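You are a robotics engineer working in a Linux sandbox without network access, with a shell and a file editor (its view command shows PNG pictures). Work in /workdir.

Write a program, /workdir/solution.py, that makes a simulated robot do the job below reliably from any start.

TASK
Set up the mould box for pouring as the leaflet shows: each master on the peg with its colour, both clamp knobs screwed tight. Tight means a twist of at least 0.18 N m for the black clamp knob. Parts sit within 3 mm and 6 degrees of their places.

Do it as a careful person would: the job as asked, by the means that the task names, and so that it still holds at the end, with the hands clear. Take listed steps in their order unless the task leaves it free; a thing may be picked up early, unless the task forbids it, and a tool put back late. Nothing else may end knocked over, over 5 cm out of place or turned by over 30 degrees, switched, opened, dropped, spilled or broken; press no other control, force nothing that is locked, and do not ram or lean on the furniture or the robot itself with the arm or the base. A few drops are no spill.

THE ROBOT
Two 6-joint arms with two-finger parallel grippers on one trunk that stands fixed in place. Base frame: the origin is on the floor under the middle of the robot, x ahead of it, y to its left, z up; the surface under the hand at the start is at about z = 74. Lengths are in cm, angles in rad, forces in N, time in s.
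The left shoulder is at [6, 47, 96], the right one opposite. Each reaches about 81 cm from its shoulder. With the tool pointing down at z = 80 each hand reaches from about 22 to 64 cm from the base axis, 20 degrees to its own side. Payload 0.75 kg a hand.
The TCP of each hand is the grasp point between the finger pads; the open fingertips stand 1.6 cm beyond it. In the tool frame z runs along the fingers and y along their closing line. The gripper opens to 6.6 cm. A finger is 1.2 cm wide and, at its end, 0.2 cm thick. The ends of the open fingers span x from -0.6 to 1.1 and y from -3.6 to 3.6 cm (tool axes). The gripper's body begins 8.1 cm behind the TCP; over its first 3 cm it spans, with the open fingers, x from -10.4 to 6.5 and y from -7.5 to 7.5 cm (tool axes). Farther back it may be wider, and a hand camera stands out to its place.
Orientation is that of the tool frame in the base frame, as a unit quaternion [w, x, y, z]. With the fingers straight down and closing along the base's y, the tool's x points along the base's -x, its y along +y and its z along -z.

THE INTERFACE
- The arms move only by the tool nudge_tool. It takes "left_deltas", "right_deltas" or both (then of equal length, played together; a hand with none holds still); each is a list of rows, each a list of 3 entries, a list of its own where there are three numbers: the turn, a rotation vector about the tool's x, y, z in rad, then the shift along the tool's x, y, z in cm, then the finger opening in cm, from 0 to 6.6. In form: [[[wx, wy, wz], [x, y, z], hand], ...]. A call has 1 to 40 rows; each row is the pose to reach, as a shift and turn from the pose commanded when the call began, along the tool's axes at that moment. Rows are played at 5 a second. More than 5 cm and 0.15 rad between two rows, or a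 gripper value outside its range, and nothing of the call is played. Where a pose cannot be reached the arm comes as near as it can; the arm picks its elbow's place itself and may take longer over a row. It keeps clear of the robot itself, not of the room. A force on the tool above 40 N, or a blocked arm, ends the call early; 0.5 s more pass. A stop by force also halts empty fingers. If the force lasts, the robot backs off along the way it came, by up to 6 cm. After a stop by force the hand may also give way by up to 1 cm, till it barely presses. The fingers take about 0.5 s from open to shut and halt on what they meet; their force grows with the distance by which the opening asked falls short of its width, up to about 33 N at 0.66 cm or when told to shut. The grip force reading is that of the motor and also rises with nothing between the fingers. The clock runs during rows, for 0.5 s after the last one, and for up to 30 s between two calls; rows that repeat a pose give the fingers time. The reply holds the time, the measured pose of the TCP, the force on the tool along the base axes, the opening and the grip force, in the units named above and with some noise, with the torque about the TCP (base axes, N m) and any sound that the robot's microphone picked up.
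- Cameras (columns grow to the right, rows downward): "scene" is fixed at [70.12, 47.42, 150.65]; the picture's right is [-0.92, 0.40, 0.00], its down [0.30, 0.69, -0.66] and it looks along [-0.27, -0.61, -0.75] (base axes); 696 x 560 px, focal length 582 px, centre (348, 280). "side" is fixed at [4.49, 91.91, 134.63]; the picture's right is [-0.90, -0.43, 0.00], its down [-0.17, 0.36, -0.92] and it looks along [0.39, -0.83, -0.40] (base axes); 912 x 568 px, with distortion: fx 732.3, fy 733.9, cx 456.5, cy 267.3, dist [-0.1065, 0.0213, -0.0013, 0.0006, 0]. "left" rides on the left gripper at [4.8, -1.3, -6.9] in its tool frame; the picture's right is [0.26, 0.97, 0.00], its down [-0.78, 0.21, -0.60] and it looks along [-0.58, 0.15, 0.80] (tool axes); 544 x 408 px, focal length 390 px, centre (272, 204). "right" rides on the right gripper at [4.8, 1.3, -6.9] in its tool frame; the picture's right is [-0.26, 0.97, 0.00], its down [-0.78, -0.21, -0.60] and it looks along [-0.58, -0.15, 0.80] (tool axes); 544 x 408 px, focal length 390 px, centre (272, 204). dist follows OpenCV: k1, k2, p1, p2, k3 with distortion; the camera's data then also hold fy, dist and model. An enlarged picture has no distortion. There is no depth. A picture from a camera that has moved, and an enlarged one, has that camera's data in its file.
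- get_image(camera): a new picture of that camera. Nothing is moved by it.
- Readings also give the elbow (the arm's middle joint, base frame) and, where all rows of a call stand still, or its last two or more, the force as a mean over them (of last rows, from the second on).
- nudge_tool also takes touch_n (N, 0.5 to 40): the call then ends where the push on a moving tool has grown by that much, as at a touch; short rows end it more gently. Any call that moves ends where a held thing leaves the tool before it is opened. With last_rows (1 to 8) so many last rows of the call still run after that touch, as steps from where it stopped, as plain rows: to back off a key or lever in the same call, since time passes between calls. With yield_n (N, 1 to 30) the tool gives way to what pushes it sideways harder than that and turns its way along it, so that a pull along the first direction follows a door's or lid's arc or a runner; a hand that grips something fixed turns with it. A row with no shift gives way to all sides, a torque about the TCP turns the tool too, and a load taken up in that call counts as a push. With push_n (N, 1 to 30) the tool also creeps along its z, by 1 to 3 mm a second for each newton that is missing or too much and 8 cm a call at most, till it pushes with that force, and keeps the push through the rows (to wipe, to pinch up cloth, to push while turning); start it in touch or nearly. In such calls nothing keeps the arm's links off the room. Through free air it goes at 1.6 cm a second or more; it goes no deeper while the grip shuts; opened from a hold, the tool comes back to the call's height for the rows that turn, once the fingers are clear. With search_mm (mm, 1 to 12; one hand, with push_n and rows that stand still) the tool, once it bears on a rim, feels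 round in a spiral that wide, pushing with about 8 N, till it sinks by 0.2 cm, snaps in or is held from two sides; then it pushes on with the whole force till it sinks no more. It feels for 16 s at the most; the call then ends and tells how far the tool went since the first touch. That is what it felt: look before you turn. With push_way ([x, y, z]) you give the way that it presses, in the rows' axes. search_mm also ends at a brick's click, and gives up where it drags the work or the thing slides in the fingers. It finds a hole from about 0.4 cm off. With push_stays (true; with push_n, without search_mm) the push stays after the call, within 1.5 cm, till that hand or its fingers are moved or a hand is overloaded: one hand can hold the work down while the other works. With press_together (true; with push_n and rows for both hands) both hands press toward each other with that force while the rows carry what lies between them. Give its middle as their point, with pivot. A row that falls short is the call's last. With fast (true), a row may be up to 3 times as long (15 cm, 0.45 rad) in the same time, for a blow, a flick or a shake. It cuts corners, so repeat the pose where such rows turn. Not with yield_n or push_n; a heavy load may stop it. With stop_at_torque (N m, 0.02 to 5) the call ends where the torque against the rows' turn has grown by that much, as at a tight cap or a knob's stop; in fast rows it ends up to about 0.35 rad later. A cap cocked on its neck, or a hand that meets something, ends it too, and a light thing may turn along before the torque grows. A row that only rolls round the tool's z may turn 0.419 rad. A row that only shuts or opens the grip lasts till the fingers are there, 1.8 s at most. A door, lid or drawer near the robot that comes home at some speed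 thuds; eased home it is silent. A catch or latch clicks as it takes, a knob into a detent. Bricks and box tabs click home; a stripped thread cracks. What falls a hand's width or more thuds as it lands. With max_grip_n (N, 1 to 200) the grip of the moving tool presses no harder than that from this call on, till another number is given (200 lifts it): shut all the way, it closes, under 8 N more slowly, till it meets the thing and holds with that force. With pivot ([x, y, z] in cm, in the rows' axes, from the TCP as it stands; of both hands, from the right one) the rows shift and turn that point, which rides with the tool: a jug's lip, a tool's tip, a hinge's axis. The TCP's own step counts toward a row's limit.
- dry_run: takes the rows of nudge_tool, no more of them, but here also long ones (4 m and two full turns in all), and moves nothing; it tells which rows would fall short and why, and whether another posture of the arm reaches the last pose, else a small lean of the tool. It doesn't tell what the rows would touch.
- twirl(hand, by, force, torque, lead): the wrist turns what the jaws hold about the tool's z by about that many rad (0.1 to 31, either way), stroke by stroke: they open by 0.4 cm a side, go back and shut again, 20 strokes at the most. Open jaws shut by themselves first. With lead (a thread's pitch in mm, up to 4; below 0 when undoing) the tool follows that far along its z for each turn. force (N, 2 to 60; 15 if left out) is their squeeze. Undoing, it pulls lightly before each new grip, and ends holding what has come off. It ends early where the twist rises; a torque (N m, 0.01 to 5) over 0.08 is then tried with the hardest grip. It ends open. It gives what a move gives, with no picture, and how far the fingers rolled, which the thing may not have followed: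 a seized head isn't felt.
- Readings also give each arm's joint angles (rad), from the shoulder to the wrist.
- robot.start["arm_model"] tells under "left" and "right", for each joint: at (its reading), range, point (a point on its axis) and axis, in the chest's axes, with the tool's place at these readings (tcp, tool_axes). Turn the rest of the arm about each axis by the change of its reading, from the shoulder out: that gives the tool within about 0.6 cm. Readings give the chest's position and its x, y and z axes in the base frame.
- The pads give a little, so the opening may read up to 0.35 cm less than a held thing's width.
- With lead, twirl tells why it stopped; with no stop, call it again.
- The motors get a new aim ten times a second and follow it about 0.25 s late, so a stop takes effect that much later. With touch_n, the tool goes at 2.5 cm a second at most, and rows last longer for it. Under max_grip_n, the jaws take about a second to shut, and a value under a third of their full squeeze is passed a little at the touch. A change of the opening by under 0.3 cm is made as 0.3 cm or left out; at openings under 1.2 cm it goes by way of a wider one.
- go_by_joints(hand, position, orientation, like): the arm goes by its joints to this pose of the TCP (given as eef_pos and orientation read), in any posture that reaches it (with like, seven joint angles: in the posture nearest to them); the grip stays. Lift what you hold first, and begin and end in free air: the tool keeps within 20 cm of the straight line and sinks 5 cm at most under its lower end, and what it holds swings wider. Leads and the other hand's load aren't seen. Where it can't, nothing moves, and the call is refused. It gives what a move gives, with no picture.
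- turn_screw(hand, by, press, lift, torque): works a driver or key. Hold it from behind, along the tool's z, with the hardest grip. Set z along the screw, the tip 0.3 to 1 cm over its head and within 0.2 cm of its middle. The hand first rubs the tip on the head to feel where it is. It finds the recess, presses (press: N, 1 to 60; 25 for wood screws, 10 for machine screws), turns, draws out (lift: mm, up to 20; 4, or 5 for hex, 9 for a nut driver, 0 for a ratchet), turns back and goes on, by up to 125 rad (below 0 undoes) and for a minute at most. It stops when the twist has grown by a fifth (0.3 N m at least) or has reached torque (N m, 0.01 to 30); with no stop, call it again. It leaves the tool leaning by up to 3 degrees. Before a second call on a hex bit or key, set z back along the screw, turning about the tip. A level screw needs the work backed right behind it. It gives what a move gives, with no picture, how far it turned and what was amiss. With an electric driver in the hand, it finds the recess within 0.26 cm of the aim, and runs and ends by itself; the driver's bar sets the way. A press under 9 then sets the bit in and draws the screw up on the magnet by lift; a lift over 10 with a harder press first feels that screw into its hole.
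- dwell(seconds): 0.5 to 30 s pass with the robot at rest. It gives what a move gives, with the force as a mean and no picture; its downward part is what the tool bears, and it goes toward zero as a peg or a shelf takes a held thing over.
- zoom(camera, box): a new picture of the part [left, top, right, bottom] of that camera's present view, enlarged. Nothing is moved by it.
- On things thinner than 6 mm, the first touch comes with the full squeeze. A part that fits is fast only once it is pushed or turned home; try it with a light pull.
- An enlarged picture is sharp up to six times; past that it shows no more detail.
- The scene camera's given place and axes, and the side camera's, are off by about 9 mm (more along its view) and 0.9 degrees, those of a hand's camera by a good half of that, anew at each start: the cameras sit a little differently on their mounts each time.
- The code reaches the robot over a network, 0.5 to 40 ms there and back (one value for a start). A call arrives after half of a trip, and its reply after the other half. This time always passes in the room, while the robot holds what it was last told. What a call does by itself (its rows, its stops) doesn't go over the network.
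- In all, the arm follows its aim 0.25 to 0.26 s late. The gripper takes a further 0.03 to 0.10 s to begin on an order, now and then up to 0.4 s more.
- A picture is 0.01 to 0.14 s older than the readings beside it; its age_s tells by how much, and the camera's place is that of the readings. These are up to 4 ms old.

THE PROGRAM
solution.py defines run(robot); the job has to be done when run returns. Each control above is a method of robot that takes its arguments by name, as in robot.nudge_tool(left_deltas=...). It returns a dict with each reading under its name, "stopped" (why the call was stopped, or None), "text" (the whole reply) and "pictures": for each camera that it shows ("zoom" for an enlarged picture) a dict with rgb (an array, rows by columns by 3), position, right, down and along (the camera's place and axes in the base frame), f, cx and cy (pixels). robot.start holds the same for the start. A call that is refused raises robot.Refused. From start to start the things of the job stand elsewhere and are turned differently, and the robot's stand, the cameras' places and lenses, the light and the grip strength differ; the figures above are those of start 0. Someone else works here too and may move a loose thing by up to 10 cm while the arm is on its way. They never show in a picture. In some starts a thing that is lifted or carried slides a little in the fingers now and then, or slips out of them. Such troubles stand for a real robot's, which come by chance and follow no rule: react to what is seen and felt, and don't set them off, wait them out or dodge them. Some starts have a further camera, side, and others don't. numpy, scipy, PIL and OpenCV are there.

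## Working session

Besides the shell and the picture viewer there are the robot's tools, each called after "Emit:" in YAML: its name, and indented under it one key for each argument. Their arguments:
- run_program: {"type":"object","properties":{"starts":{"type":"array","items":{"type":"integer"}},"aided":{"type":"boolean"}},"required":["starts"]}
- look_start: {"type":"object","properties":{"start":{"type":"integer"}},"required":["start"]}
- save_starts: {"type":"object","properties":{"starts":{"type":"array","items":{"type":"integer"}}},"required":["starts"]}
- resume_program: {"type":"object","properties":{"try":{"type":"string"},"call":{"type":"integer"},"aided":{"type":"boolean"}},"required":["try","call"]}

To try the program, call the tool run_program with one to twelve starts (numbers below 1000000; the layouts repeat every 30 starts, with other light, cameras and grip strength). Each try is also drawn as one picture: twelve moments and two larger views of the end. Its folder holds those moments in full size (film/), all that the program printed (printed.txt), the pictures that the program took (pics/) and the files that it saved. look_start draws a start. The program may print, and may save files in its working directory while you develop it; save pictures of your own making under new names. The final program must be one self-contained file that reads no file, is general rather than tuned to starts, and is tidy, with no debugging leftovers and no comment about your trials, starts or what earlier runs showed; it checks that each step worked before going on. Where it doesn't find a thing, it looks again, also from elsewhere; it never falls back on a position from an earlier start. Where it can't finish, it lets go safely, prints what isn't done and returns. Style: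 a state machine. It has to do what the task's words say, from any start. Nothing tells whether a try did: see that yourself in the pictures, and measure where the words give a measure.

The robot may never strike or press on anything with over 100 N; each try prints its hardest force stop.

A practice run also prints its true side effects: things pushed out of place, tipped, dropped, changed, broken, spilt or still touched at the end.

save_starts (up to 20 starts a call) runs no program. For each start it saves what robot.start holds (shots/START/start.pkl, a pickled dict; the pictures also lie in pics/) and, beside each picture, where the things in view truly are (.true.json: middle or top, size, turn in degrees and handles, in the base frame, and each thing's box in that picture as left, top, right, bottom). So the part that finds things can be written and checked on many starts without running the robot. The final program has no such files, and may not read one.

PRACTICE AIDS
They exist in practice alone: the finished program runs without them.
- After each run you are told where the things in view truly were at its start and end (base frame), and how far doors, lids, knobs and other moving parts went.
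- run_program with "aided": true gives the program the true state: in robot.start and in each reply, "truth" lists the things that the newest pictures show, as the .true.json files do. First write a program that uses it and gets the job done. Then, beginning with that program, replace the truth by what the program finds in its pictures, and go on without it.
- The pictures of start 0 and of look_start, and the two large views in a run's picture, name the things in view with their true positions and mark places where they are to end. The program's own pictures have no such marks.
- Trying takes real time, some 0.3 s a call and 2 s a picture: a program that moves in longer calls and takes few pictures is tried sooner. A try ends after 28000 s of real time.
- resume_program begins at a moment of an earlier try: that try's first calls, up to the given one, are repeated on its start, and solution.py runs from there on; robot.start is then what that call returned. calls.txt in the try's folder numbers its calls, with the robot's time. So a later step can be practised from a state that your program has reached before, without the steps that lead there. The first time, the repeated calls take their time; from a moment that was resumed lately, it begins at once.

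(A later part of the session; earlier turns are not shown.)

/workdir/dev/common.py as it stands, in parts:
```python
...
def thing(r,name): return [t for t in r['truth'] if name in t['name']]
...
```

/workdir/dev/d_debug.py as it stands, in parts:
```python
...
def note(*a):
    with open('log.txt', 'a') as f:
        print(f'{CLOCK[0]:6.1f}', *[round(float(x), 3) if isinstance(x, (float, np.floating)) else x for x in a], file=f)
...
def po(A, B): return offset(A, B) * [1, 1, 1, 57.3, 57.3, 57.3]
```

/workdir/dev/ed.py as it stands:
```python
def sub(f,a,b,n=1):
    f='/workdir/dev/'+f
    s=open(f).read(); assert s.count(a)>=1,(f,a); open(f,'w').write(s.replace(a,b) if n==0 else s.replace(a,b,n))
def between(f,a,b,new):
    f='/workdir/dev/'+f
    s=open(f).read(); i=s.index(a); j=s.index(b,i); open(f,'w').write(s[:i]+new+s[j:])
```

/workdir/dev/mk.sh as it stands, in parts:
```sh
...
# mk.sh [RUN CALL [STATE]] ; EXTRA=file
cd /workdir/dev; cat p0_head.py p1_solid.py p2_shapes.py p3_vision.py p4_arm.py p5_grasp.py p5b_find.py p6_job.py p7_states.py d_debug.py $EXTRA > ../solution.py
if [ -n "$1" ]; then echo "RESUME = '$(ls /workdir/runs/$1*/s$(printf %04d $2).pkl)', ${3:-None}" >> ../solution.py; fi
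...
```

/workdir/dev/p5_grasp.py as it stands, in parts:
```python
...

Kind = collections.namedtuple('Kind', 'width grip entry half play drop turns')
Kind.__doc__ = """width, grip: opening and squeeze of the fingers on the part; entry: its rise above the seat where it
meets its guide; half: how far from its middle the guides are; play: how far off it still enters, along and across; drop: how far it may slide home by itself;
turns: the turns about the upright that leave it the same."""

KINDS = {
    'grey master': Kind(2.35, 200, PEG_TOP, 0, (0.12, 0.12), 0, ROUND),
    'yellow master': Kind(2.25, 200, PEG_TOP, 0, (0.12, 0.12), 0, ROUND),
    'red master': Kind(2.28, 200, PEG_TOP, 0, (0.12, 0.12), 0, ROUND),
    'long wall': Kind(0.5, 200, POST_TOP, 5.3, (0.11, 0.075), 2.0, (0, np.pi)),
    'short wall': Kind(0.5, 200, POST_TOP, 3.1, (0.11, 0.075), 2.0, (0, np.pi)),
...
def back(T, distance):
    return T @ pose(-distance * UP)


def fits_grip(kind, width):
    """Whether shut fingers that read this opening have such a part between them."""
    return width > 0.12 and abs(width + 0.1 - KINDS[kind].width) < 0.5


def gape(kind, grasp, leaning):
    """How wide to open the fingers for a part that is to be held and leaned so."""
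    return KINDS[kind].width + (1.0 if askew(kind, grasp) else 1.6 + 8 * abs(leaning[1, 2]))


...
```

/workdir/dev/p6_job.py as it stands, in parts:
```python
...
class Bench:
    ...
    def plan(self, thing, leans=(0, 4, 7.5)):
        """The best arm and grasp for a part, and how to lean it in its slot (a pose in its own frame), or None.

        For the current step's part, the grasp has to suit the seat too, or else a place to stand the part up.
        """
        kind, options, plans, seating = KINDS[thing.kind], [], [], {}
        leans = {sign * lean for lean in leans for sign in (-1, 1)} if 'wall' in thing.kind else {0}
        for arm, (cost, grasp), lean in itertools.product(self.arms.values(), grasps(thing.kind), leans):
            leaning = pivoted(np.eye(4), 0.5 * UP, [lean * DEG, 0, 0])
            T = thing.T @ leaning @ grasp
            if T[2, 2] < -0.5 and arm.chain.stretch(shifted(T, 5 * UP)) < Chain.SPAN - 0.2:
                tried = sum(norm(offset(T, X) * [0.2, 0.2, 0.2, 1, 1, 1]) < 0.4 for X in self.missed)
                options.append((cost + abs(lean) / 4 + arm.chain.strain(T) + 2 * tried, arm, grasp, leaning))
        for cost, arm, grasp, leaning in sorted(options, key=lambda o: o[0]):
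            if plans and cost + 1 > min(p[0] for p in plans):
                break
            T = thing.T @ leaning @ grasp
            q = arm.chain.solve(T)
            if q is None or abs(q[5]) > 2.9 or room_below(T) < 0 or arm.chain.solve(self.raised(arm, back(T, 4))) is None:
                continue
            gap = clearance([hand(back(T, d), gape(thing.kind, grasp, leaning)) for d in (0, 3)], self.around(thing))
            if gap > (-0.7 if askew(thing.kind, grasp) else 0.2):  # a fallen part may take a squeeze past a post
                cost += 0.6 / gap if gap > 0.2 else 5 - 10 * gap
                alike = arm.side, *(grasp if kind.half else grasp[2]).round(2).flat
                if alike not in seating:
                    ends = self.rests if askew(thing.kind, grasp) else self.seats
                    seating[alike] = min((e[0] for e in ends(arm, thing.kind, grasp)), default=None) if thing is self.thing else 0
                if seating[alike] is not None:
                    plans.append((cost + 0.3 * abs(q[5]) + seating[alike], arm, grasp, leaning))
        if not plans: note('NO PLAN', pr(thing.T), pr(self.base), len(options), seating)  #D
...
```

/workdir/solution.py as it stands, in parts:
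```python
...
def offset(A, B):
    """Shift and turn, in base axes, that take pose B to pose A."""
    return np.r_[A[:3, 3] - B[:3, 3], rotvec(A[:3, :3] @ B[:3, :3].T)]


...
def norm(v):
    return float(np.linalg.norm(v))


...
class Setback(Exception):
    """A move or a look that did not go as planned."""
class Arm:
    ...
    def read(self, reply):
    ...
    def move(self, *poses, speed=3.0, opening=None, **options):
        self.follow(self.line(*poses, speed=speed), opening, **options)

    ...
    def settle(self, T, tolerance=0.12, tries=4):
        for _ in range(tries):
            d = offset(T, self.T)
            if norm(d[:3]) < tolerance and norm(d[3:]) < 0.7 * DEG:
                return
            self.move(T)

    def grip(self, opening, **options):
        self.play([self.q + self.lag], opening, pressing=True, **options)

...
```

View /workdir/pics/a.png

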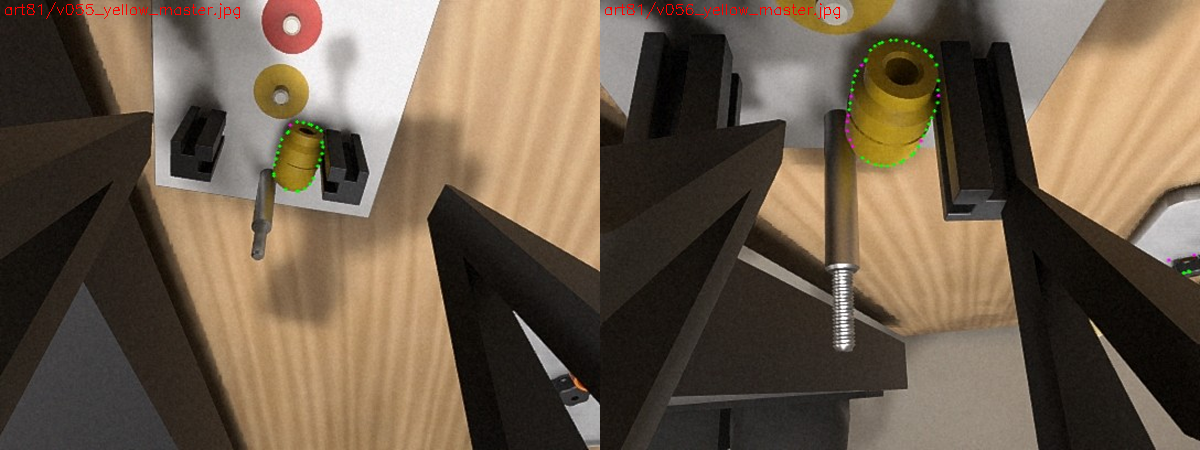

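```bash
cd /workdir/dev; python3 - <<'E'
from ed import *
sub('p7_states.py', """        T = thing.T @ leaning @ grasp
        arm.move(back(T, clear), opening=gape(thing.kind, grasp, leaning))
        arm.move(T, speed=1.2)
        arm.settle(T, 0.3, 1)
        arm.grip(0, max_grip_n=KINDS[thing.kind].grip)
        note('at grasp', po(arm.T, T), 'width', arm.width)  #D
        if not fits_grip(thing.kind, arm.width):
            raise Setback(f'missed the {thing.kind}')
        self.missed.pop()
        return True
""", """        T, opening = thing.T @ leaning @ grasp, gape(thing.kind, grasp, leaning)
        arm.move(back(T, clear), opening=opening)
        arm.move(T, speed=1.2)
        arm.settle(T, 0.3, 1)
        note('at grasp', po(arm.T, T))  #D
        if norm(offset(T, arm.T)[:3]) < 1:
            arm.grip(0, max_grip_n=200)
            note('width', arm.width)  #D
            if fits_grip(thing.kind, arm.width):
                self.missed.pop()
                return True
            arm.grip(opening)
        arm.move(back(T, clear), speed=1.5)
        raise Setback(f'missed the {thing.kind}')
""")
sub('p6_job.py', "gap > (-0.7 if askew", "gap > (-0.4 if askew")
import re
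s=open('p5_grasp.py').read()
s=s.replace("'width grip entry half play drop turns'","'width entry half play drop turns'")
s=re.sub(r"Kind\(([\d.]+), 200, ", r"Kind(\1, ", s)
s=s.replace('''"""width, grip: opening and squeeze of the fingers on the part; entry: its rise above the seat where it
meets its guide; half: how far from its middle the guides are; play: how far off it still enters, along and across; drop: how far it may slide home by itself;
turns: the turns about the upright that leave it the same."""''','''"""width: the opening of the fingers on the part; entry: its rise above the seat where it meets its guide;
half: how far from its middle the guides are; play: how far off it still enters, along and across;
drop: how far it may slide home by itself; turns: the turns about the upright that leave it the same."""''')
open('p5_grasp.py','w').write(s)
E
grep -n "\.grip\b" p*.py | grep -v "\.grip(" ; grep -n "KINDS\[.*\]\.grip" *.py; ./mk.sh; cd ..; python3 dev/lint.py; grep -c RESUME solution.py; cat dev/d_debug.py | head -120
```

```text
undefined {} {'get_image': 2053, '__dict__': 2035}
unused ['run'] ['LAGS']
0
import pickle, time
np.set_printoptions(precision=2, suppress=True, linewidth=220)
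CLOCK = [0.0, 0, 0]; LAGS = []
def note(*a):
    with open('log.txt', 'a') as f:
        print(f'{CLOCK[0]:6.1f}', *[round(float(x), 3) if isinstance(x, (float, np.floating)) else x for x in a], file=f)
def show(name, view, bodies=(), extra=None):
    CLOCK[1] += 1
    im = np.clip(view.rgb, 0, 255).astype(np.uint8)[:, :, ::-1].copy()
    bodies = list(bodies)
    for k, (S, T) in enumerate(bodies):
        o = Outline(view, S, T, bodies[:k] + bodies[k + 1:], spacing=6)
        if not len(o.points) or k > 3: continue
        o.search(3); g, m, _ = o.match(T, 1.2)
        for u, gg, mm in zip(o.pixel, g, m):
            cv2.circle(im, tuple(np.round(u * 8).astype(int)), 7, (0, 255, 0) if abs(gg) < 1.5 and mm > .08 else (255, 0, 255), -1, cv2.LINE_AA, 3)
    f = f'v{CLOCK[1]:03d}_{name.replace(" ", "_")}'
    cv2.imwrite(f + '.jpg', im, [cv2.IMWRITE_JPEG_QUALITY, 90])
    d = {k: v for k, v in view.__dict__.items() if k not in ('rgb', 'fixed', 'logs', 'hidden')}
    pickle.dump(dict(view=d, rgb=view.rgb.astype(np.uint8), poses=[T for S, T in bodies], extra=extra,
                     fixed=[([(s.material, s.points, s.weight) for s in S], T) for S, T in view.fixed]), open(f + '.pkl', 'wb'))
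class Spy:
    def __init__(self, robot):
        self.seen = {}; self.robot = robot; self.start = robot.start; self.Refused = robot.Refused; self.truth = robot.start.get('truth'); CLOCK[0] = robot.start.get('time', 0)
    def __getattr__(self, name):
        def call(**k):
            r = getattr(self.robot, name)(**k); CLOCK[2] += 1
            if r.get('time') is not None: CLOCK[0] = r['time']
            if r.get('truth'): self.truth = r['truth']
            if r.get('stopped'): note('STOPPED', name, r['stopped'])
            for line in r.get('text', '').split('\n'):
                if not line.startswith(('left_', 'right_', 'time', 'chest', 'stop', 'stops')) and 'joints allow' not in line and name not in ('zoom', 'get_image') and line.strip(): note('TEXT', line[:400])
            return r
        return call
    def true(self, name, i=0):
        if not self.truth: return np.eye(4)
        self.get_image(camera='scene')
        t = [t for t in self.truth if all(w in t['name'] for w in name.split())]
        if not t: return np.eye(4)
        t = t[i]
        return flat(*t['centre'][:2], t['foot_top_z'][0] + 1.4 * (name == 'base'), t['yaw'] * DEG)
    def all(self):
        self.get_image(camera='scene'); out = []
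        for t in self.truth:
            self.seen[t['name'] + str(sum(u['name'] == t['name'] for u in out))] = t; out.append(t)
        return [(k, flat(*t['centre'][:2], t['foot_top_z'][0], t['yaw'] * DEG)) for t in out for k in KINDS if all(w in t['name'] for w in k.split())]
    def nearest(self, kind, T):
        c = apply(T, middle(kind)); t = min((t for t in self.truth or [] if all(w in t['name'] for w in kind.split())), key=lambda t: norm(t['centre'] - c), default=None)
        return t and (t['centre'] - c, t.get('size'))
    def miss(self, kind, seat):
        if not self.truth: return None
        A = self.all(); t = [t for t in self.truth if 'base' in t['name']]
        if not t: return None
        t = t[0]; S = flat(*t['centre'][:2], PLATE, t['yaw'] * DEG) @ seat
        return min((pr(inverse(S) @ T) for k, T in A if k == kind), key=lambda d: norm(d[:3]), default=None)
def debug_robot(robot):
    global ROBOT
    ROBOT = Spy(robot); return ROBOT
def debug_save(state):
    note(f'== {state.__name__} call {CLOCK[2]} cpu {time.process_time():.0f} v{CLOCK[1] + 1}')
def pr(T): return np.r_[T[:3, 3], rotvec(T[:3, :3]) / DEG]
def po(A, B): return offset(A, B) * [1, 1, 1, 57.3, 57.3, 57.3]
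```

Emit:
run_program:
  starts: [84,85,86,87,88,89]
  aided: true

```text
start 84: the program ran to its end; ended at 1111 s after 837 calls; force stops 0; side effects: none; picture: runs/047_start84/film.png
truly, at the start (base frame, cm): mould box base middle [54.9, -4.5, 78.4], turned 23.0 degrees; grey nozzle master middle [48.0, 15.8, 76.1], turned -90.0 degrees; red nose master middle [48.0, 28.2, 76.2], turned -90.0 degrees; yellow tank master middle [48.0, 22.0, 76.2], turned -90.0 degrees; long mould wall middle [66.0, 25.5, 77.0], turned -90.0 degrees; short mould wall middle [55.5, 27.5, 77.0], turned -90.0 degrees; long mould wall middle [61.0, 25.5, 77.0], turned -90.0 degrees; short mould wall middle [55.5, 17.5, 77.0], turned -90.0 degrees; green clamp cross middle [62.3, -30.1, 75.7], turned -94.0 degrees; orange pouring cup middle [49.7, -23.3, 76.3], turned -94.0 degrees; black clamp knob middle [49.3, -30.1, 75.2], turned -94.0 degrees; black clamp knob middle [48.9, -36.2, 75.2], turned -94.0 degrees; cream mould tray middle [56.0, 22.0, 74.7], turned -90.0 degrees; grey mould tray middle [55.3, -29.7, 74.8], turned -94.0 degrees; blue t-shirt middle [53.7, 50.8, 78.6], its own corners (two of the hem, then the upper outer ends) [[54.3, 53.5, 78.6], [44.5, 49.6, 74.1], [52.2, 53.3, 74.1], [60.3, 39.2, 74.1]], the middle of its top edge [52.7, 47.7, 74.7], 12% lying open
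truly, at the end (base frame, cm): mould box base middle [29.7, -6.7, 78.4], turned 35.0 degrees; grey nozzle master middle [26.9, -8.7, 77.1], turned 35.0 degrees; red nose master middle [29.7, -6.7, 77.2], turned 170.0 degrees; yellow tank master middle [32.4, -4.7, 77.2], turned -120.0 degrees; long mould wall middle [31.8, -9.8, 78.0], turned -145.0 degrees; short mould wall middle [24.8, -10.1, 78.0], turned -55.0 degrees; long mould wall middle [27.5, -3.6, 78.0], turned -145.0 degrees; short mould wall middle [34.6, -3.2, 78.0], turned -55.0 degrees; green clamp cross middle [29.6, -6.8, 81.0], turned -145.0 degrees; orange pouring cup middle [29.7, -6.7, 82.1], turned -59.0 degrees; black clamp knob middle [22.8, -11.5, 82.2], turned 150.0 degrees; black clamp knob middle [36.5, -1.9, 82.2], turned -157.0 degrees; blue t-shirt middle [53.7, 50.8, 78.6], its own corners (two of the hem, then the upper outer ends) [[54.3, 53.5, 78.6], [44.5, 49.6, 74.1], [52.2, 53.3, 74.1], [60.3, 39.2, 74.1]], the middle of its top edge [52.7, 47.7, 74.7], 12% lying open; grey mould tray middle [55.2, -29.7, 74.8], turned -93.0 degrees; cream mould tray middle [54.8, 22.0, 74.7], turned -89.0 degrees; yellow duster middle [49.3, -57.6, 75.6], its own corners [[53.8, -54.3, 74.1], [60.3, -63.0, 74.1], [39.9, -53.6, 74.5], [38.1, -50.3, 75.1]], 24% lying open
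Setback: stopped in row 14 (left hand): the held thing left the tool; the commanded pose is now the measured one
Setback: stopped in row 13 (right hand): the held thing left the tool; the commanded pose is now the measured one
The mould box is set up.

start 85: the program ran to its end; ended at 1223 s after 958 calls; force stops 0; side effects: none; picture: runs/047_start85/film.png
truly, at the start (base frame, cm): mould box base middle [51.5, -4.8, 78.4], turned 177.0 degrees; grey nozzle master middle [48.0, 15.8, 76.1], turned -90.0 degrees; red nose master middle [48.0, 28.2, 76.2], turned -90.0 degrees; yellow tank master middle [48.0, 22.0, 76.2], turned -90.0 degrees; long mould wall middle [66.0, 25.5, 77.0], turned -90.0 degrees; short mould wall middle [55.5, 27.5, 77.0], turned -90.0 degrees; long mould wall middle [61.0, 25.5, 77.0], turned -90.0 degrees; short mould wall middle [55.5, 17.5, 77.0], turned -90.0 degrees; green clamp cross middle [61.5, -30.5, 75.7], turned -99.0 degrees; orange pouring cup middle [49.6, -22.4, 76.3], turned -99.0 degrees; black clamp knob middle [48.5, -29.1, 75.2], turned -99.0 degrees; black clamp knob middle [47.5, -35.2, 75.2], turned -99.0 degrees; cream mould tray middle [56.0, 22.0, 74.7], turned -90.0 degrees; blue t-shirt middle [53.7, 50.8, 78.6], its own corners (two of the hem, then the upper outer ends) [[54.3, 53.5, 78.6], [44.5, 49.6, 74.1], [52.2, 53.3, 74.1], [60.3, 39.2, 74.1]], the middle of its top edge [52.7, 47.7, 74.7], 12% lying open
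truly, at the end (base frame, cm): mould box base middle [30.8, 0.4, 78.4], turned 151.0 degrees; grey nozzle master middle [33.8, -1.2, 77.1], turned 152.0 degrees; red nose master middle [30.8, 0.4, 77.2], turned -134.0 degrees; yellow tank master middle [27.9, 2.0, 77.2], turned -89.0 degrees; long mould wall middle [32.7, 3.7, 78.0], turned 151.0 degrees; short mould wall middle [25.6, 3.2, 78.0], turned -119.0 degrees; long mould wall middle [29.1, -3.0, 78.0], turned -28.0 degrees; short mould wall middle [36.1, -2.5, 78.0], turned -119.0 degrees; green clamp cross middle [30.8, 0.3, 81.0], turned -29.0 degrees; orange pouring cup middle [30.8, 0.4, 82.1], turned -65.0 degrees; black clamp knob middle [38.2, -3.7, 82.2], turned 163.0 degrees; black clamp knob middle [23.5, 4.4, 82.2], turned -152.0 degrees; blue t-shirt middle [53.7, 50.8, 78.6], its own corners (two of the hem, then the upper outer ends) [[54.3, 53.5, 78.6], [44.5, 49.6, 74.1], [52.2, 53.3, 74.1], [60.3, 39.2, 74.1]], the middle of its top edge [52.7, 47.7, 74.7], 12% lying open; grey mould tray middle [54.2, -29.9, 74.8], turned -96.0 degrees; cream mould tray middle [55.2, 22.1, 74.7], turned -90.0 degrees; yellow duster middle [49.3, -57.6, 75.6], its own corners [[53.8, -54.3, 74.1], [60.3, -63.0, 74.1], [39.9, -53.6, 74.5], [38.1, -50.3, 75.1]], 24% lying open
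Setback: stopped in row 18 (right hand): the held thing left the tool; the commanded pose is now the measured one
Setback: the box has drifted
Setback: stopped in row 1 (right hand): the held thing left the tool; the commanded pose is now the measured one
The mould box is set up.

start 86: the program ran to its end; ended at 1047 s after 786 calls; force stops 0; side effects: none; picture: runs/047_start86/film.png
truly, at the start (base frame, cm): mould box base middle [48.6, 6.8, 78.4], turned 104.0 degrees; grey nozzle master middle [48.0, 25.8, 76.1], turned -90.0 degrees; red nose master middle [48.0, 38.2, 76.2], turned -90.0 degrees; yellow tank master middle [48.0, 32.0, 76.2], turned -90.0 degrees; long mould wall middle [66.0, 35.5, 77.0], turned -90.0 degrees; short mould wall middle [55.5, 37.5, 77.0], turned -90.0 degrees; long mould wall middle [61.0, 35.5, 77.0], turned -90.0 degrees; short mould wall middle [55.5, 27.5, 77.0], turned -90.0 degrees; green clamp cross middle [61.4, -19.1, 75.7], turned -89.0 degrees; orange pouring cup middle [48.3, -13.4, 76.3], turned -89.0 degrees; black clamp knob middle [48.4, -20.2, 75.2], turned -89.0 degrees; black clamp knob middle [48.6, -26.4, 75.2], turned -89.0 degrees; cream mould tray middle [56.0, 32.0, 74.7], turned -90.0 degrees; blue t-shirt middle [53.7, 60.8, 78.6], its own corners (two of the hem, then the upper outer ends) [[54.3, 63.5, 78.6], [44.5, 59.6, 74.1], [52.2, 63.3, 74.1], [60.3, 49.2, 74.1]], the middle of its top edge [52.7, 57.7, 74.7], 12% lying open; grey mould tray middle [54.4, -19.2, 74.8], turned -89.0 degrees
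truly, at the end (base frame, cm): mould box base middle [29.7, -1.9, 78.4], turned 115.0 degrees; grey nozzle master middle [31.1, -5.0, 77.1], turned -110.0 degrees; red nose master middle [29.7, -1.9, 77.2], turned -142.0 degrees; yellow tank master middle [28.3, 1.2, 77.2], turned -155.0 degrees; long mould wall middle [33.1, -0.3, 78.0], turned 115.0 degrees; short mould wall middle [27.2, 3.5, 78.0], turned 24.0 degrees; long mould wall middle [26.3, -3.4, 78.0], turned -65.0 degrees; short mould wall middle [32.2, -7.4, 78.0], turned -155.0 degrees; green clamp cross middle [29.8, -1.9, 81.0], turned -66.0 degrees; orange pouring cup middle [29.8, -1.8, 82.1], turned -64.0 degrees; black clamp knob middle [26.2, 5.7, 82.2], turned -99.0 degrees; black clamp knob middle [33.2, -9.5, 82.2], turned -54.0 degrees; yellow duster middle [49.3, -47.6, 75.6], its own corners [[53.8, -44.3, 74.1], [60.3, -53.0, 74.1], [39.9, -43.6, 74.5], [38.1, -40.3, 75.1]], 24% lying open; cream mould tray middle [55.6, 32.0, 74.7], turned -90.0 degrees; grey mould tray middle [54.5, -19.4, 74.8], turned -88.0 degrees; blue t-shirt middle [53.7, 60.8, 78.6], its own corners (two of the hem, then the upper outer ends) [[54.3, 63.5, 78.6], [44.5, 59.6, 74.1], [52.2, 63.3, 74.1], [60.3, 49.2, 74.1]], the middle of its top edge [52.7, 57.7, 74.7], 12% lying open
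The mould box is set up.

start 87: the program ran to its end; ended at 2172 s after 1355 calls; force stops 0; side effects: none; picture: runs/047_start87/film.png
truly, at the start (base frame, cm): mould box base middle [54.2, -7.5, 78.4], turned 174.0 degrees; grey nozzle master middle [48.0, 15.8, 76.1], turned -90.0 degrees; red nose master middle [48.0, 28.2, 76.2], turned -90.0 degrees; yellow tank master middle [48.0, 22.0, 76.2], turned -90.0 degrees; long mould wall middle [66.0, 25.5, 77.0], turned -90.0 degrees; short mould wall middle [55.5, 27.5, 77.0], turned -90.0 degrees; long mould wall middle [61.0, 25.5, 77.0], turned -90.0 degrees; short mould wall middle [55.5, 17.5, 77.0], turned -90.0 degrees; green clamp cross middle [61.6, -28.5, 75.7], turned -89.0 degrees; orange pouring cup middle [48.5, -22.8, 76.3], turned -89.0 degrees; black clamp knob middle [48.7, -29.6, 75.2], turned -89.0 degrees; black clamp knob middle [48.8, -35.8, 75.2], turned -89.0 degrees; cream mould tray middle [56.0, 22.0, 74.7], turned -90.0 degrees; grey mould tray middle [54.6, -28.7, 74.8], turned -89.0 degrees; blue t-shirt middle [53.7, 50.8, 78.6], its own corners (two of the hem, then the upper outer ends) [[54.3, 53.5, 78.6], [44.5, 49.6, 74.1], [52.2, 53.3, 74.1], [60.3, 39.2, 74.1]], the middle of its top edge [52.7, 47.7, 74.7], 12% lying open
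truly, at the end (base frame, cm): mould box base middle [29.9, -0.5, 78.4], turned 161.0 degrees; grey nozzle master middle [33.1, -1.6, 77.1], turned 161.0 degrees; red nose master middle [29.9, -0.4, 77.2], turned -123.0 degrees; yellow tank master middle [26.6, 0.6, 77.2], turned -169.0 degrees; long mould wall middle [31.0, 3.1, 78.0], turned 161.0 degrees; short mould wall middle [24.2, 1.4, 78.0], turned -109.0 degrees; long mould wall middle [28.7, -4.1, 78.0], turned 161.0 degrees; short mould wall middle [35.5, -2.4, 78.0], turned -109.0 degrees; green clamp cross middle [29.9, -0.6, 81.0], turned -19.0 degrees; orange pouring cup middle [47.7, -24.3, 76.3], turned -85.0 degrees; black clamp knob middle [21.9, 2.2, 82.2], turned 170.0 degrees; black clamp knob middle [36.2, -3.9, 82.8], turned -88.0 degrees; blue t-shirt middle [53.7, 50.8, 78.6], its own corners (two of the hem, then the upper outer ends) [[54.3, 53.5, 78.6], [44.5, 49.6, 74.1], [52.2, 53.3, 74.1], [60.3, 39.2, 74.1]], the middle of its top edge [52.7, 47.7, 74.7], 12% lying open; grey mould tray middle [54.1, -29.9, 74.8], turned -86.0 degrees; yellow duster middle [49.3, -57.6, 75.6], its own corners [[53.8, -54.3, 74.1], [60.3, -63.0, 74.1], [39.9, -53.6, 74.5], [38.1, -50.3, 75.1]], 24% lying open; cream mould tray middle [55.6, 22.1, 74.7], turned -90.0 degrees
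Setback: missed the long wall
Setback: the knob is not to be seen in the hand
Setback: a bad grip on the knob
Setback: the knob is not to be seen in its place
Setback: the knob is not to be seen in its place
Setback: the knob is not to be seen in its place
Setback: no grasp on the knob
Setback: no grasp on the knob
Setback: the knob is not to be seen
Setback: the knob is not to be seen
Setback: the knob is not to be seen
Not done: knob, cup

start 88: the program ran to its end; ended at 1091 s after 821 calls; force stops 0; side effects: none; picture: runs/047_start88/film.png
truly, at the start (base frame, cm): mould box base middle [50.9, -4.5, 78.4], turned -54.0 degrees; grey nozzle master middle [47.8, 14.6, 76.1], turned -92.0 degrees; red nose master middle [48.2, 27.0, 76.2], turned -92.0 degrees; yellow tank master middle [48.0, 20.8, 76.2], turned -92.0 degrees; long mould wall middle [66.1, 23.8, 77.0], turned -92.0 degrees; short mould wall middle [55.6, 26.1, 77.0], turned -92.0 degrees; long mould wall middle [61.1, 24.0, 77.0], turned -92.0 degrees; short mould wall middle [55.4, 16.1, 77.0], turned -92.0 degrees; green clamp cross middle [61.3, -29.6, 75.7], turned -87.0 degrees; orange pouring cup middle [48.1, -24.3, 76.3], turned -87.0 degrees; black clamp knob middle [48.4, -31.1, 75.2], turned -87.0 degrees; black clamp knob middle [48.7, -37.3, 75.2], turned -87.0 degrees; cream mould tray middle [56.0, 20.6, 74.7], turned -92.0 degrees; blue t-shirt middle [53.7, 50.8, 78.6], its own corners (two of the hem, then the upper outer ends) [[54.2, 53.5, 78.6], [44.5, 49.6, 74.1], [52.1, 53.4, 74.1], [60.2, 39.3, 74.1]], the middle of its top edge [52.7, 47.7, 74.7], 12% lying open
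truly, at the end (base frame, cm): mould box base middle [29.4, -0.6, 78.4], turned -38.0 degrees; grey nozzle master middle [26.8, 1.5, 77.1], turned -38.0 degrees; red nose master middle [29.5, -0.6, 77.2], turned -129.0 degrees; yellow tank master middle [32.1, -2.7, 77.2], turned -8.0 degrees; long mould wall middle [27.1, -3.5, 78.0], turned 142.0 degrees; short mould wall middle [34.2, -4.2, 78.0], turned -128.0 degrees; long mould wall middle [31.7, 2.4, 78.0], turned -38.0 degrees; short mould wall middle [24.7, 3.1, 78.0], turned -128.0 degrees; green clamp cross middle [29.5, -0.6, 81.0], turned -38.0 degrees; orange pouring cup middle [29.5, -0.6, 82.1], turned -48.0 degrees; black clamp knob middle [36.1, -5.7, 82.2], turned 136.0 degrees; black clamp knob middle [22.8, 4.6, 82.2], turned 85.0 degrees; blue t-shirt middle [53.7, 50.8, 78.6], its own corners (two of the hem, then the upper outer ends) [[54.2, 53.5, 78.6], [44.5, 49.6, 74.1], [52.1, 53.4, 74.1], [60.2, 39.3, 74.1]], the middle of its top edge [52.7, 47.7, 74.7], 12% lying open; grey mould tray middle [54.2, -30.0, 74.8], turned -87.0 degrees; cream mould tray middle [55.0, 20.7, 74.7], turned -91.0 degrees; yellow duster middle [49.3, -57.6, 75.6], its own corners [[53.8, -54.2, 74.1], [60.3, -62.9, 74.1], [39.9, -53.6, 74.5], [38.1, -50.3, 75.1]], 24% lying open
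Setback: missed the grip on the box
Setback: missed the long wall
The mould box is set up.

start 89: the program ran to its end; ended at 992 s after 756 calls; force stops 0; side effects: none; picture: runs/047_start89/film.png
truly, at the start (base frame, cm): mould box base middle [51.5, -3.3, 78.4], turned -107.0 degrees; grey nozzle master middle [48.0, 15.8, 76.1], turned -90.0 degrees; red nose master middle [48.0, 28.2, 76.2], turned -90.0 degrees; yellow tank master middle [48.0, 22.0, 76.2], turned -90.0 degrees; long mould wall middle [66.0, 25.5, 77.0], turned -90.0 degrees; short mould wall middle [55.5, 27.5, 77.0], turned -90.0 degrees; long mould wall middle [61.0, 25.5, 77.0], turned -90.0 degrees; short mould wall middle [55.5, 17.5, 77.0], turned -90.0 degrees; green clamp cross middle [62.2, -31.0, 75.7], turned -94.0 degrees; orange pouring cup middle [49.7, -24.1, 76.3], turned -94.0 degrees; black clamp knob middle [49.2, -30.9, 75.2], turned -94.0 degrees; black clamp knob middle [48.8, -37.1, 75.2], turned -94.0 degrees; cream mould tray middle [56.0, 22.0, 74.7], turned -90.0 degrees; grey mould tray middle [55.3, -30.5, 74.8], turned -94.0 degrees; blue t-shirt middle [53.7, 50.8, 78.6], its own corners (two of the hem, then the upper outer ends) [[54.2, 53.5, 78.6], [44.5, 49.6, 74.1], [52.1, 53.4, 74.1], [60.2, 39.3, 74.1]], the middle of its top edge [52.7, 47.7, 74.7], 12% lying open
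truly, at the end (base frame, cm): mould box base middle [28.1, -7.0, 78.4], turned -123.0 degrees; grey nozzle master middle [29.9, -4.1, 77.1], turned -124.0 degrees; red nose master middle [28.1, -7.0, 77.2], turned -168.0 degrees; yellow tank master middle [26.3, -9.8, 77.2], turned -94.0 degrees; long mould wall middle [24.9, -4.9, 78.0], turned -123.0 degrees; short mould wall middle [24.9, -12.0, 78.0], turned -33.0 degrees; long mould wall middle [31.3, -9.1, 78.0], turned -123.0 degrees; short mould wall middle [31.3, -2.0, 78.0], turned -33.0 degrees; green clamp cross middle [28.1, -7.1, 81.0], turned -123.0 degrees; orange pouring cup middle [28.1, -7.0, 82.1], turned -67.0 degrees; black clamp knob middle [32.6, 0.1, 82.2], turned -58.0 degrees; black clamp knob middle [23.5, -14.1, 82.2], turned -112.0 degrees; blue t-shirt middle [53.7, 50.8, 78.6], its own corners (two of the hem, then the upper outer ends) [[54.2, 53.5, 78.6], [44.5, 49.6, 74.1], [52.1, 53.4, 74.1], [60.2, 39.3, 74.1]], the middle of its top edge [52.7, 47.7, 74.7], 12% lying open; grey mould tray middle [55.1, -30.5, 74.8], turned -94.0 degrees; cream mould tray middle [52.2, 22.2, 74.7], turned -88.0 degrees; yellow duster middle [49.3, -57.6, 75.6], its own corners [[53.8, -54.2, 74.1], [60.3, -62.9, 74.1], [39.9, -53.6, 74.5], [38.1, -50.3, 75.1]], 24% lying open
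The mould box is set up.
```

```bash
cd /workdir; ./l 047_start87 | grep -n "SETBACK" | head; t=$(./l 047_start87 | grep "knob is not to be seen in the hand" | head -1 | awk '{print int($1)}'); ./l 047_start87 $((t-62)) $((t+60)) "convincing\| base [01]\|near base\|watch" | cut -c1-190
```

```text
193: 252.1 SETBACK missed the long wall
502: 798.8 SETBACK the knob is not to be seen in the hand
538: 867.0 SETBACK a bad grip on the knob
550: 890.4 SETBACK the knob is not to be seen in its place
562: 909.3 SETBACK the knob is not to be seen in its place
574: 929.3 SETBACK the knob is not to be seen in its place
683:1338.9 SETBACK no grasp on the knob
783:1841.4 SETBACK no grasp on the knob
803:2008.0 SETBACK the knob is not to be seen
830:2088.4 SETBACK the knob is not to be seen
 740.8 trace 19 20 26 27 25 30 30 33 33 30 32 38
 741.7 wrung 0.38 rod [0.24 -0.12 2.21] w 2.74 twist 0.097 roll 0.108 turned 38.694 true [0. -138.] [28.5 1.8 160.]
 758.0 trace 19 16 13 12 25 31 35 37 37 38
 759.0 wrung 0.38 rod [0.27 -0.26 2.14] w 2.74 twist 0.053 roll -0.904 turned 38.694 true [0. -140.] [28.4 1.7 161.]
 768.5 trace 13 25 28 38
 769.4 wrung 0.38 rod [0.44 0.02 2.37] w 2.74 twist 0.011 roll -2.488 turned 38.694 true [0. -141.] [28.4 1.6 161.]
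 772.0 == check call 609 cpu 135 v172
 772.0 measure knob [0.58 0.9] [-0.02 0. -0.06 0.03 0.07 -20.51] [0.01 -0.01 -0.06]
 772.0 slid? [0.55 0.95] [-0.02 0.01 -0.07 0.04 0.08 -21.34]
 772.0 CHECK knob True [0. -0.01 -0.12 -0.02 -0.01 -20.52] [-0.12 -0.12] true [0.02 0.1 0. -0. -0. -141.]
 772.0 == tick_off call 612 cpu 137 v175
 772.0 == next_step call 612 cpu 137 v175
 772.0 == pick call 612 cpu 137 v175
 772.0 plan knob right tip [0. 0. 0.35] way [0. 0. -1.] lean 0.0 44.828
 782.9 see knob 0.982 55 [-0.12 0.1 0.11 -0.01 -0.01 -1.08]
 785.3 see close knob 0.736 91 [0.02 0.01 0.02 -0.05 0.08 0.06]
 788.0 at grasp [0.12 -0.1 0.07 -0.01 0.08 0.21]
 789.0 width 2.78
 791.5 == carry call 622 cpu 139 v177
 791.5 seat [-8.45 0. 6. 0. 0. -60.] 0.0
 797.6 == insert call 626 cpu 140 v178
 798.8 measure knob [0.9 0.33] [-0.02 -0.02 -0.03 -0.01 0. 0.67] [-0.02 0.06 -0.09]
 798.8 slid? [0.92 0.42] [0.02 0.06 -0.18 0.53 -0.18 0.74]
 798.8 SETBACK the knob is not to be seen in the hand
 798.8 == recover call 629 cpu 144 v181
 810.5 == bring_base call 631 cpu 144 v181
 810.5 drag left [27.79 2.04 161.15] 0.112 tip [-0.08 0.07 4.94] -0.995 by [2.21 -2.04 0.]
 816.9 learn left [-0. -0. -0.03 0.08 -0.46 0.] chi 0.236
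 820.9 handle width 5.04 [-0.04 0.06 -0.51 0.58 0.35 -0.16]
 822.1 dragged [-1.12 0.41 -0.64 1.42 0.86 -0.13] [-10.3, 14.0, 9.1]
 823.0 dragged [-0.78 -0.09 -0.65 1.67 1.23 0.04] [-9.6, 12.5, 7.4]
 828.6 learn left [0. -0. 0.01 -0.03 -0.41 0.] chi 0.249
 828.6 == bring_base call 644 cpu 148 v183
 828.6 == resume call 644 cpu 148 v183
 828.6 == carry call 644 cpu 148 v183
 828.6 seat [-8.45 0. 6. 0. 0. -60.] 0.0
 836.5 == insert call 647 cpu 149 v184
 837.7 measure knob [0.84 0.6] [0. 0.02 -0.11 0.04 -0.02 0.35] [-0.16 0.23 -0.62]
 837.7 slid? [0.84 0.6] [0.01 0.03 -0.13 0.07 -0.05 0.54]
 837.7 SEEN [-0.06 -0.35 2.42 -0.14 -0.03 0.08] depth [-1.02 -1.02] true [0.32 -0.18 2.6 -0. -0. -119.]
 847.1 trim 6 [-0.19 -0.25 0. 0.]
 848.5 PECK knob 0 [0. 0.] [0.07 -0.03 1.73 -0.53 0.27 0.34] -> [-0.04 0.04 1.26 -0.42 0.58 0.42] [-1.5, -2.2, 14.5]
 848.5 measure knob [0.9 0.47] [-0.02 -0.04 0.1 -0. 0.07 2.69] [-0.06 0.03 -0.05]
 848.5 slid? [0.91 0.6] [0.02 0.03 -0.03 0.29 -0.05 0.67]
 848.5 slid? [0.93 0.57] [0.02 0.05 -0.06 0.49 -0.14 0.13]
 848.5 SEEN [0.12 -0.21 1.04 -0.5 0.29 1.35] depth [0.36 0.36] true [0.32 0.33 1.3 -0. -0. -119.]
 848.5 == seat_part call 662 cpu 160 v190
 848.5 home [0.12 -0.21 1.04 -0.5 0.29 1.35] [-1.5, -2.2, 14.5]
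 856.1 == screw call 663 cpu 160 v190
```

```bash
cd /workdir; ./l 047_start87 856 935 "convincing\| base [01]\|watch" | cut -c1-170; ls runs/047_start87/v1[78]*.jpg runs/047_start87/v19*.jpg | xargs -n1 basename | tr '\n' ' '; ./v 047_start87 3 520 179 180 185 186 188 189
```

```text
 856.1 == screw call 663 cpu 160 v190
 867.0 SETBACK a bad grip on the knob
 867.0 == recover call 671 cpu 161 v191
 881.7 == bring_base call 676 cpu 161 v191
 881.7 == resume call 676 cpu 161 v191
 881.7 == revisit call 676 cpu 161 v191
 890.4 == check call 678 cpu 161 v191
 890.4 measure knob [0.27 0.22] [-0.47 -0.1 -0.01 -0.07 -0.04 24.02] [-0.01 -0.04 0.14]
 890.4 slid? [0.26 0.4] [-0.99 -0.26 1.25 0.54 -1.95 27.]
 890.4 CHECK knob False [0. 0. 0. 0. 0. 0.] [0. 0.] true [-0.31 1.78 -0.4 0. 0. 171.]
 890.4 SETBACK the knob is not to be seen in its place
 890.4 == recover call 681 cpu 163 v194
 900.6 == bring_base call 683 cpu 163 v194
 900.6 == resume call 683 cpu 163 v194
 900.6 == revisit call 683 cpu 163 v194
 909.3 == check call 685 cpu 163 v194
 909.3 measure knob [0.31 0.14] [-0.06 -0.17 0.2 0.15 0.07 -24.8] [0.04 -0.04 0.11]
 909.3 slid? [0.32 0.15] [-0.08 -0.23 0.3 0.16 0.09 -26.74]
 909.3 CHECK knob False [0. 0. 0. 0. 0. 0.] [0. 0.] true [-0.31 1.78 -0.4 0. 0. 171.]
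 909.3 SETBACK the knob is not to be seen in its place
 909.3 == recover call 688 cpu 166 v197
 920.4 == bring_base call 690 cpu 166 v197
 920.4 == resume call 690 cpu 166 v197
 920.4 == revisit call 690 cpu 166 v197
 929.3 == check call 692 cpu 167 v197
 929.3 measure knob [0.25 0.28] [-0.37 -0.14 -0.1 -0.03 -0.03 18.68] [0.02 -0.06 0.18]
 929.3 slid? [0.42 0.16] [-0.21 -0.82 0.07 -39.03 -11.68 13.9]
 929.3 CHECK knob False [0. 0. 0. 0. 0. 0.] [0. 0.] true [-0.31 1.78 -0.4 0. 0. 171.]
 929.3 SETBACK the knob is not to be seen in its place
 929.3 == recover call 695 cpu 170 v200
v170_base.jpg v171_base.jpg v172_base.jpg v173_near.jpg v174_far.jpg v175_knob.jpg v176_knob.jpg v177_base.jpg v178_base.jpg v179_near.jpg v180_far.jpg v181_base.jpg v182_base.jpg v183_base.jpg v184_base.jpg v185_near.jpg v186_far.jpg v187_base.jpg v188_near.jpg v189_far.jpg v190_base.jpg v191_base.jpg v192_near.jpg v193_far.jpg v194_base.jpg v195_near.jpg v196_far.jpg v197_base.jpg v198_near.jpg v199_far.jpg 
```

View /workdir/pics/a.png

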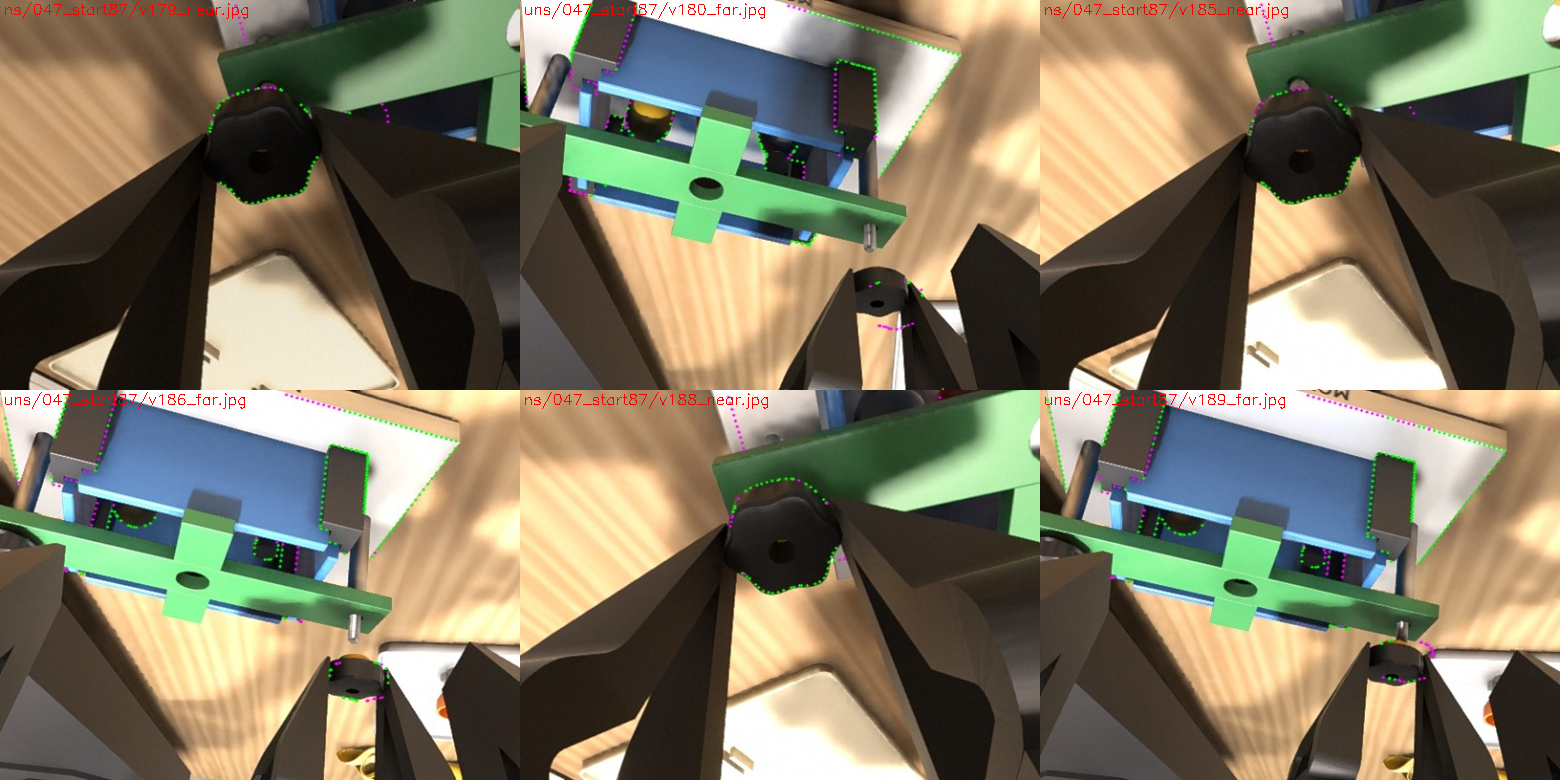

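```bash
cd /workdir; ./l 047_start87 791 857 | grep -E " base [01]|near base|watch" | cut -c1-170; ./v 047_start87 2 780 178 184 187 190; cat dev/st.py | head -40
```

```text
 791.5 watch [1.27 1.29 1.09 1.09 1. 1.03 1.16 1. 1.09 1.03]
 797.6 base 0.902 568 [-0.27 -0.32 0.07 -0.71 0.08 -0.02]
 798.8 base 0.761 815 [-0.3 -0.25 0.12 -0.26 0.42 -0.25]
 798.8 near base 0.524 158 [-0.58 0.35 -0.46 0.06 -0.32 -0.] [0.3 0.3 0.3]
 816.9 base 0.836 566 [0.84 -0.23 0.37 0.08 -0.47 0.24]
 828.6 base 0.882 718 [0.28 -0.17 0.01 -0.03 -0.41 0.22]
 828.6 watch [1.27 1.25 1.1 1.14 1. 1.04 1.17 1. 1.08 1.05]
 836.5 base 0.904 492 [-0.05 -0.14 -0.03 -0.42 -0.02 0.49]
 837.7 base 0.797 745 [-0.02 -0.1 -0.02 0.11 -0.04 0.79]
 837.7 near base 0.501 166 [-0.58 0.35 -0.46 -0.11 0.04 -0.] [0.3 0.3 0.3]
 848.5 base 0.824 769 [0.4 -0.17 -0.2 0.13 0.21 -0.29]
 848.5 near base 0.606 172 [-0.61 0.11 0.19 -0.11 -0.13 0.01] [0.09 0.1 0.2]
import glob,re,collections,sys
import numpy as np
S=collections.defaultdict(list); NB=[]
for f in sorted(g for a in sys.argv[1:] for g in glob.glob(f'/workdir/runs/{a}*/log.txt')):
    last=None
    for l in open(f):
        m=re.search(r'PECK (\D+) (\d+) ',l)
        if m: last=(m[1],int(m[2]))
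        if ('== seat_part' in l or '== recover' in l) and last: S[last[0]].append(str(last[1])+('' if 'seat' in l else 'x')); last=None
        m=re.search(r'near base (\S+) (\d+) \[(.*?)\]',l)
        if m: NB.append([float(m[1]),int(m[2]),*map(float,m[3].split())])
for k,v in S.items(): print(k,' '.join(v))
NB=np.array(NB); np.set_printoptions(precision=2,suppress=True,linewidth=200)
if len(NB): print(len(NB),NB.mean(0),NB.std(0),np.percentile(np.abs(NB),95,axis=0))
```

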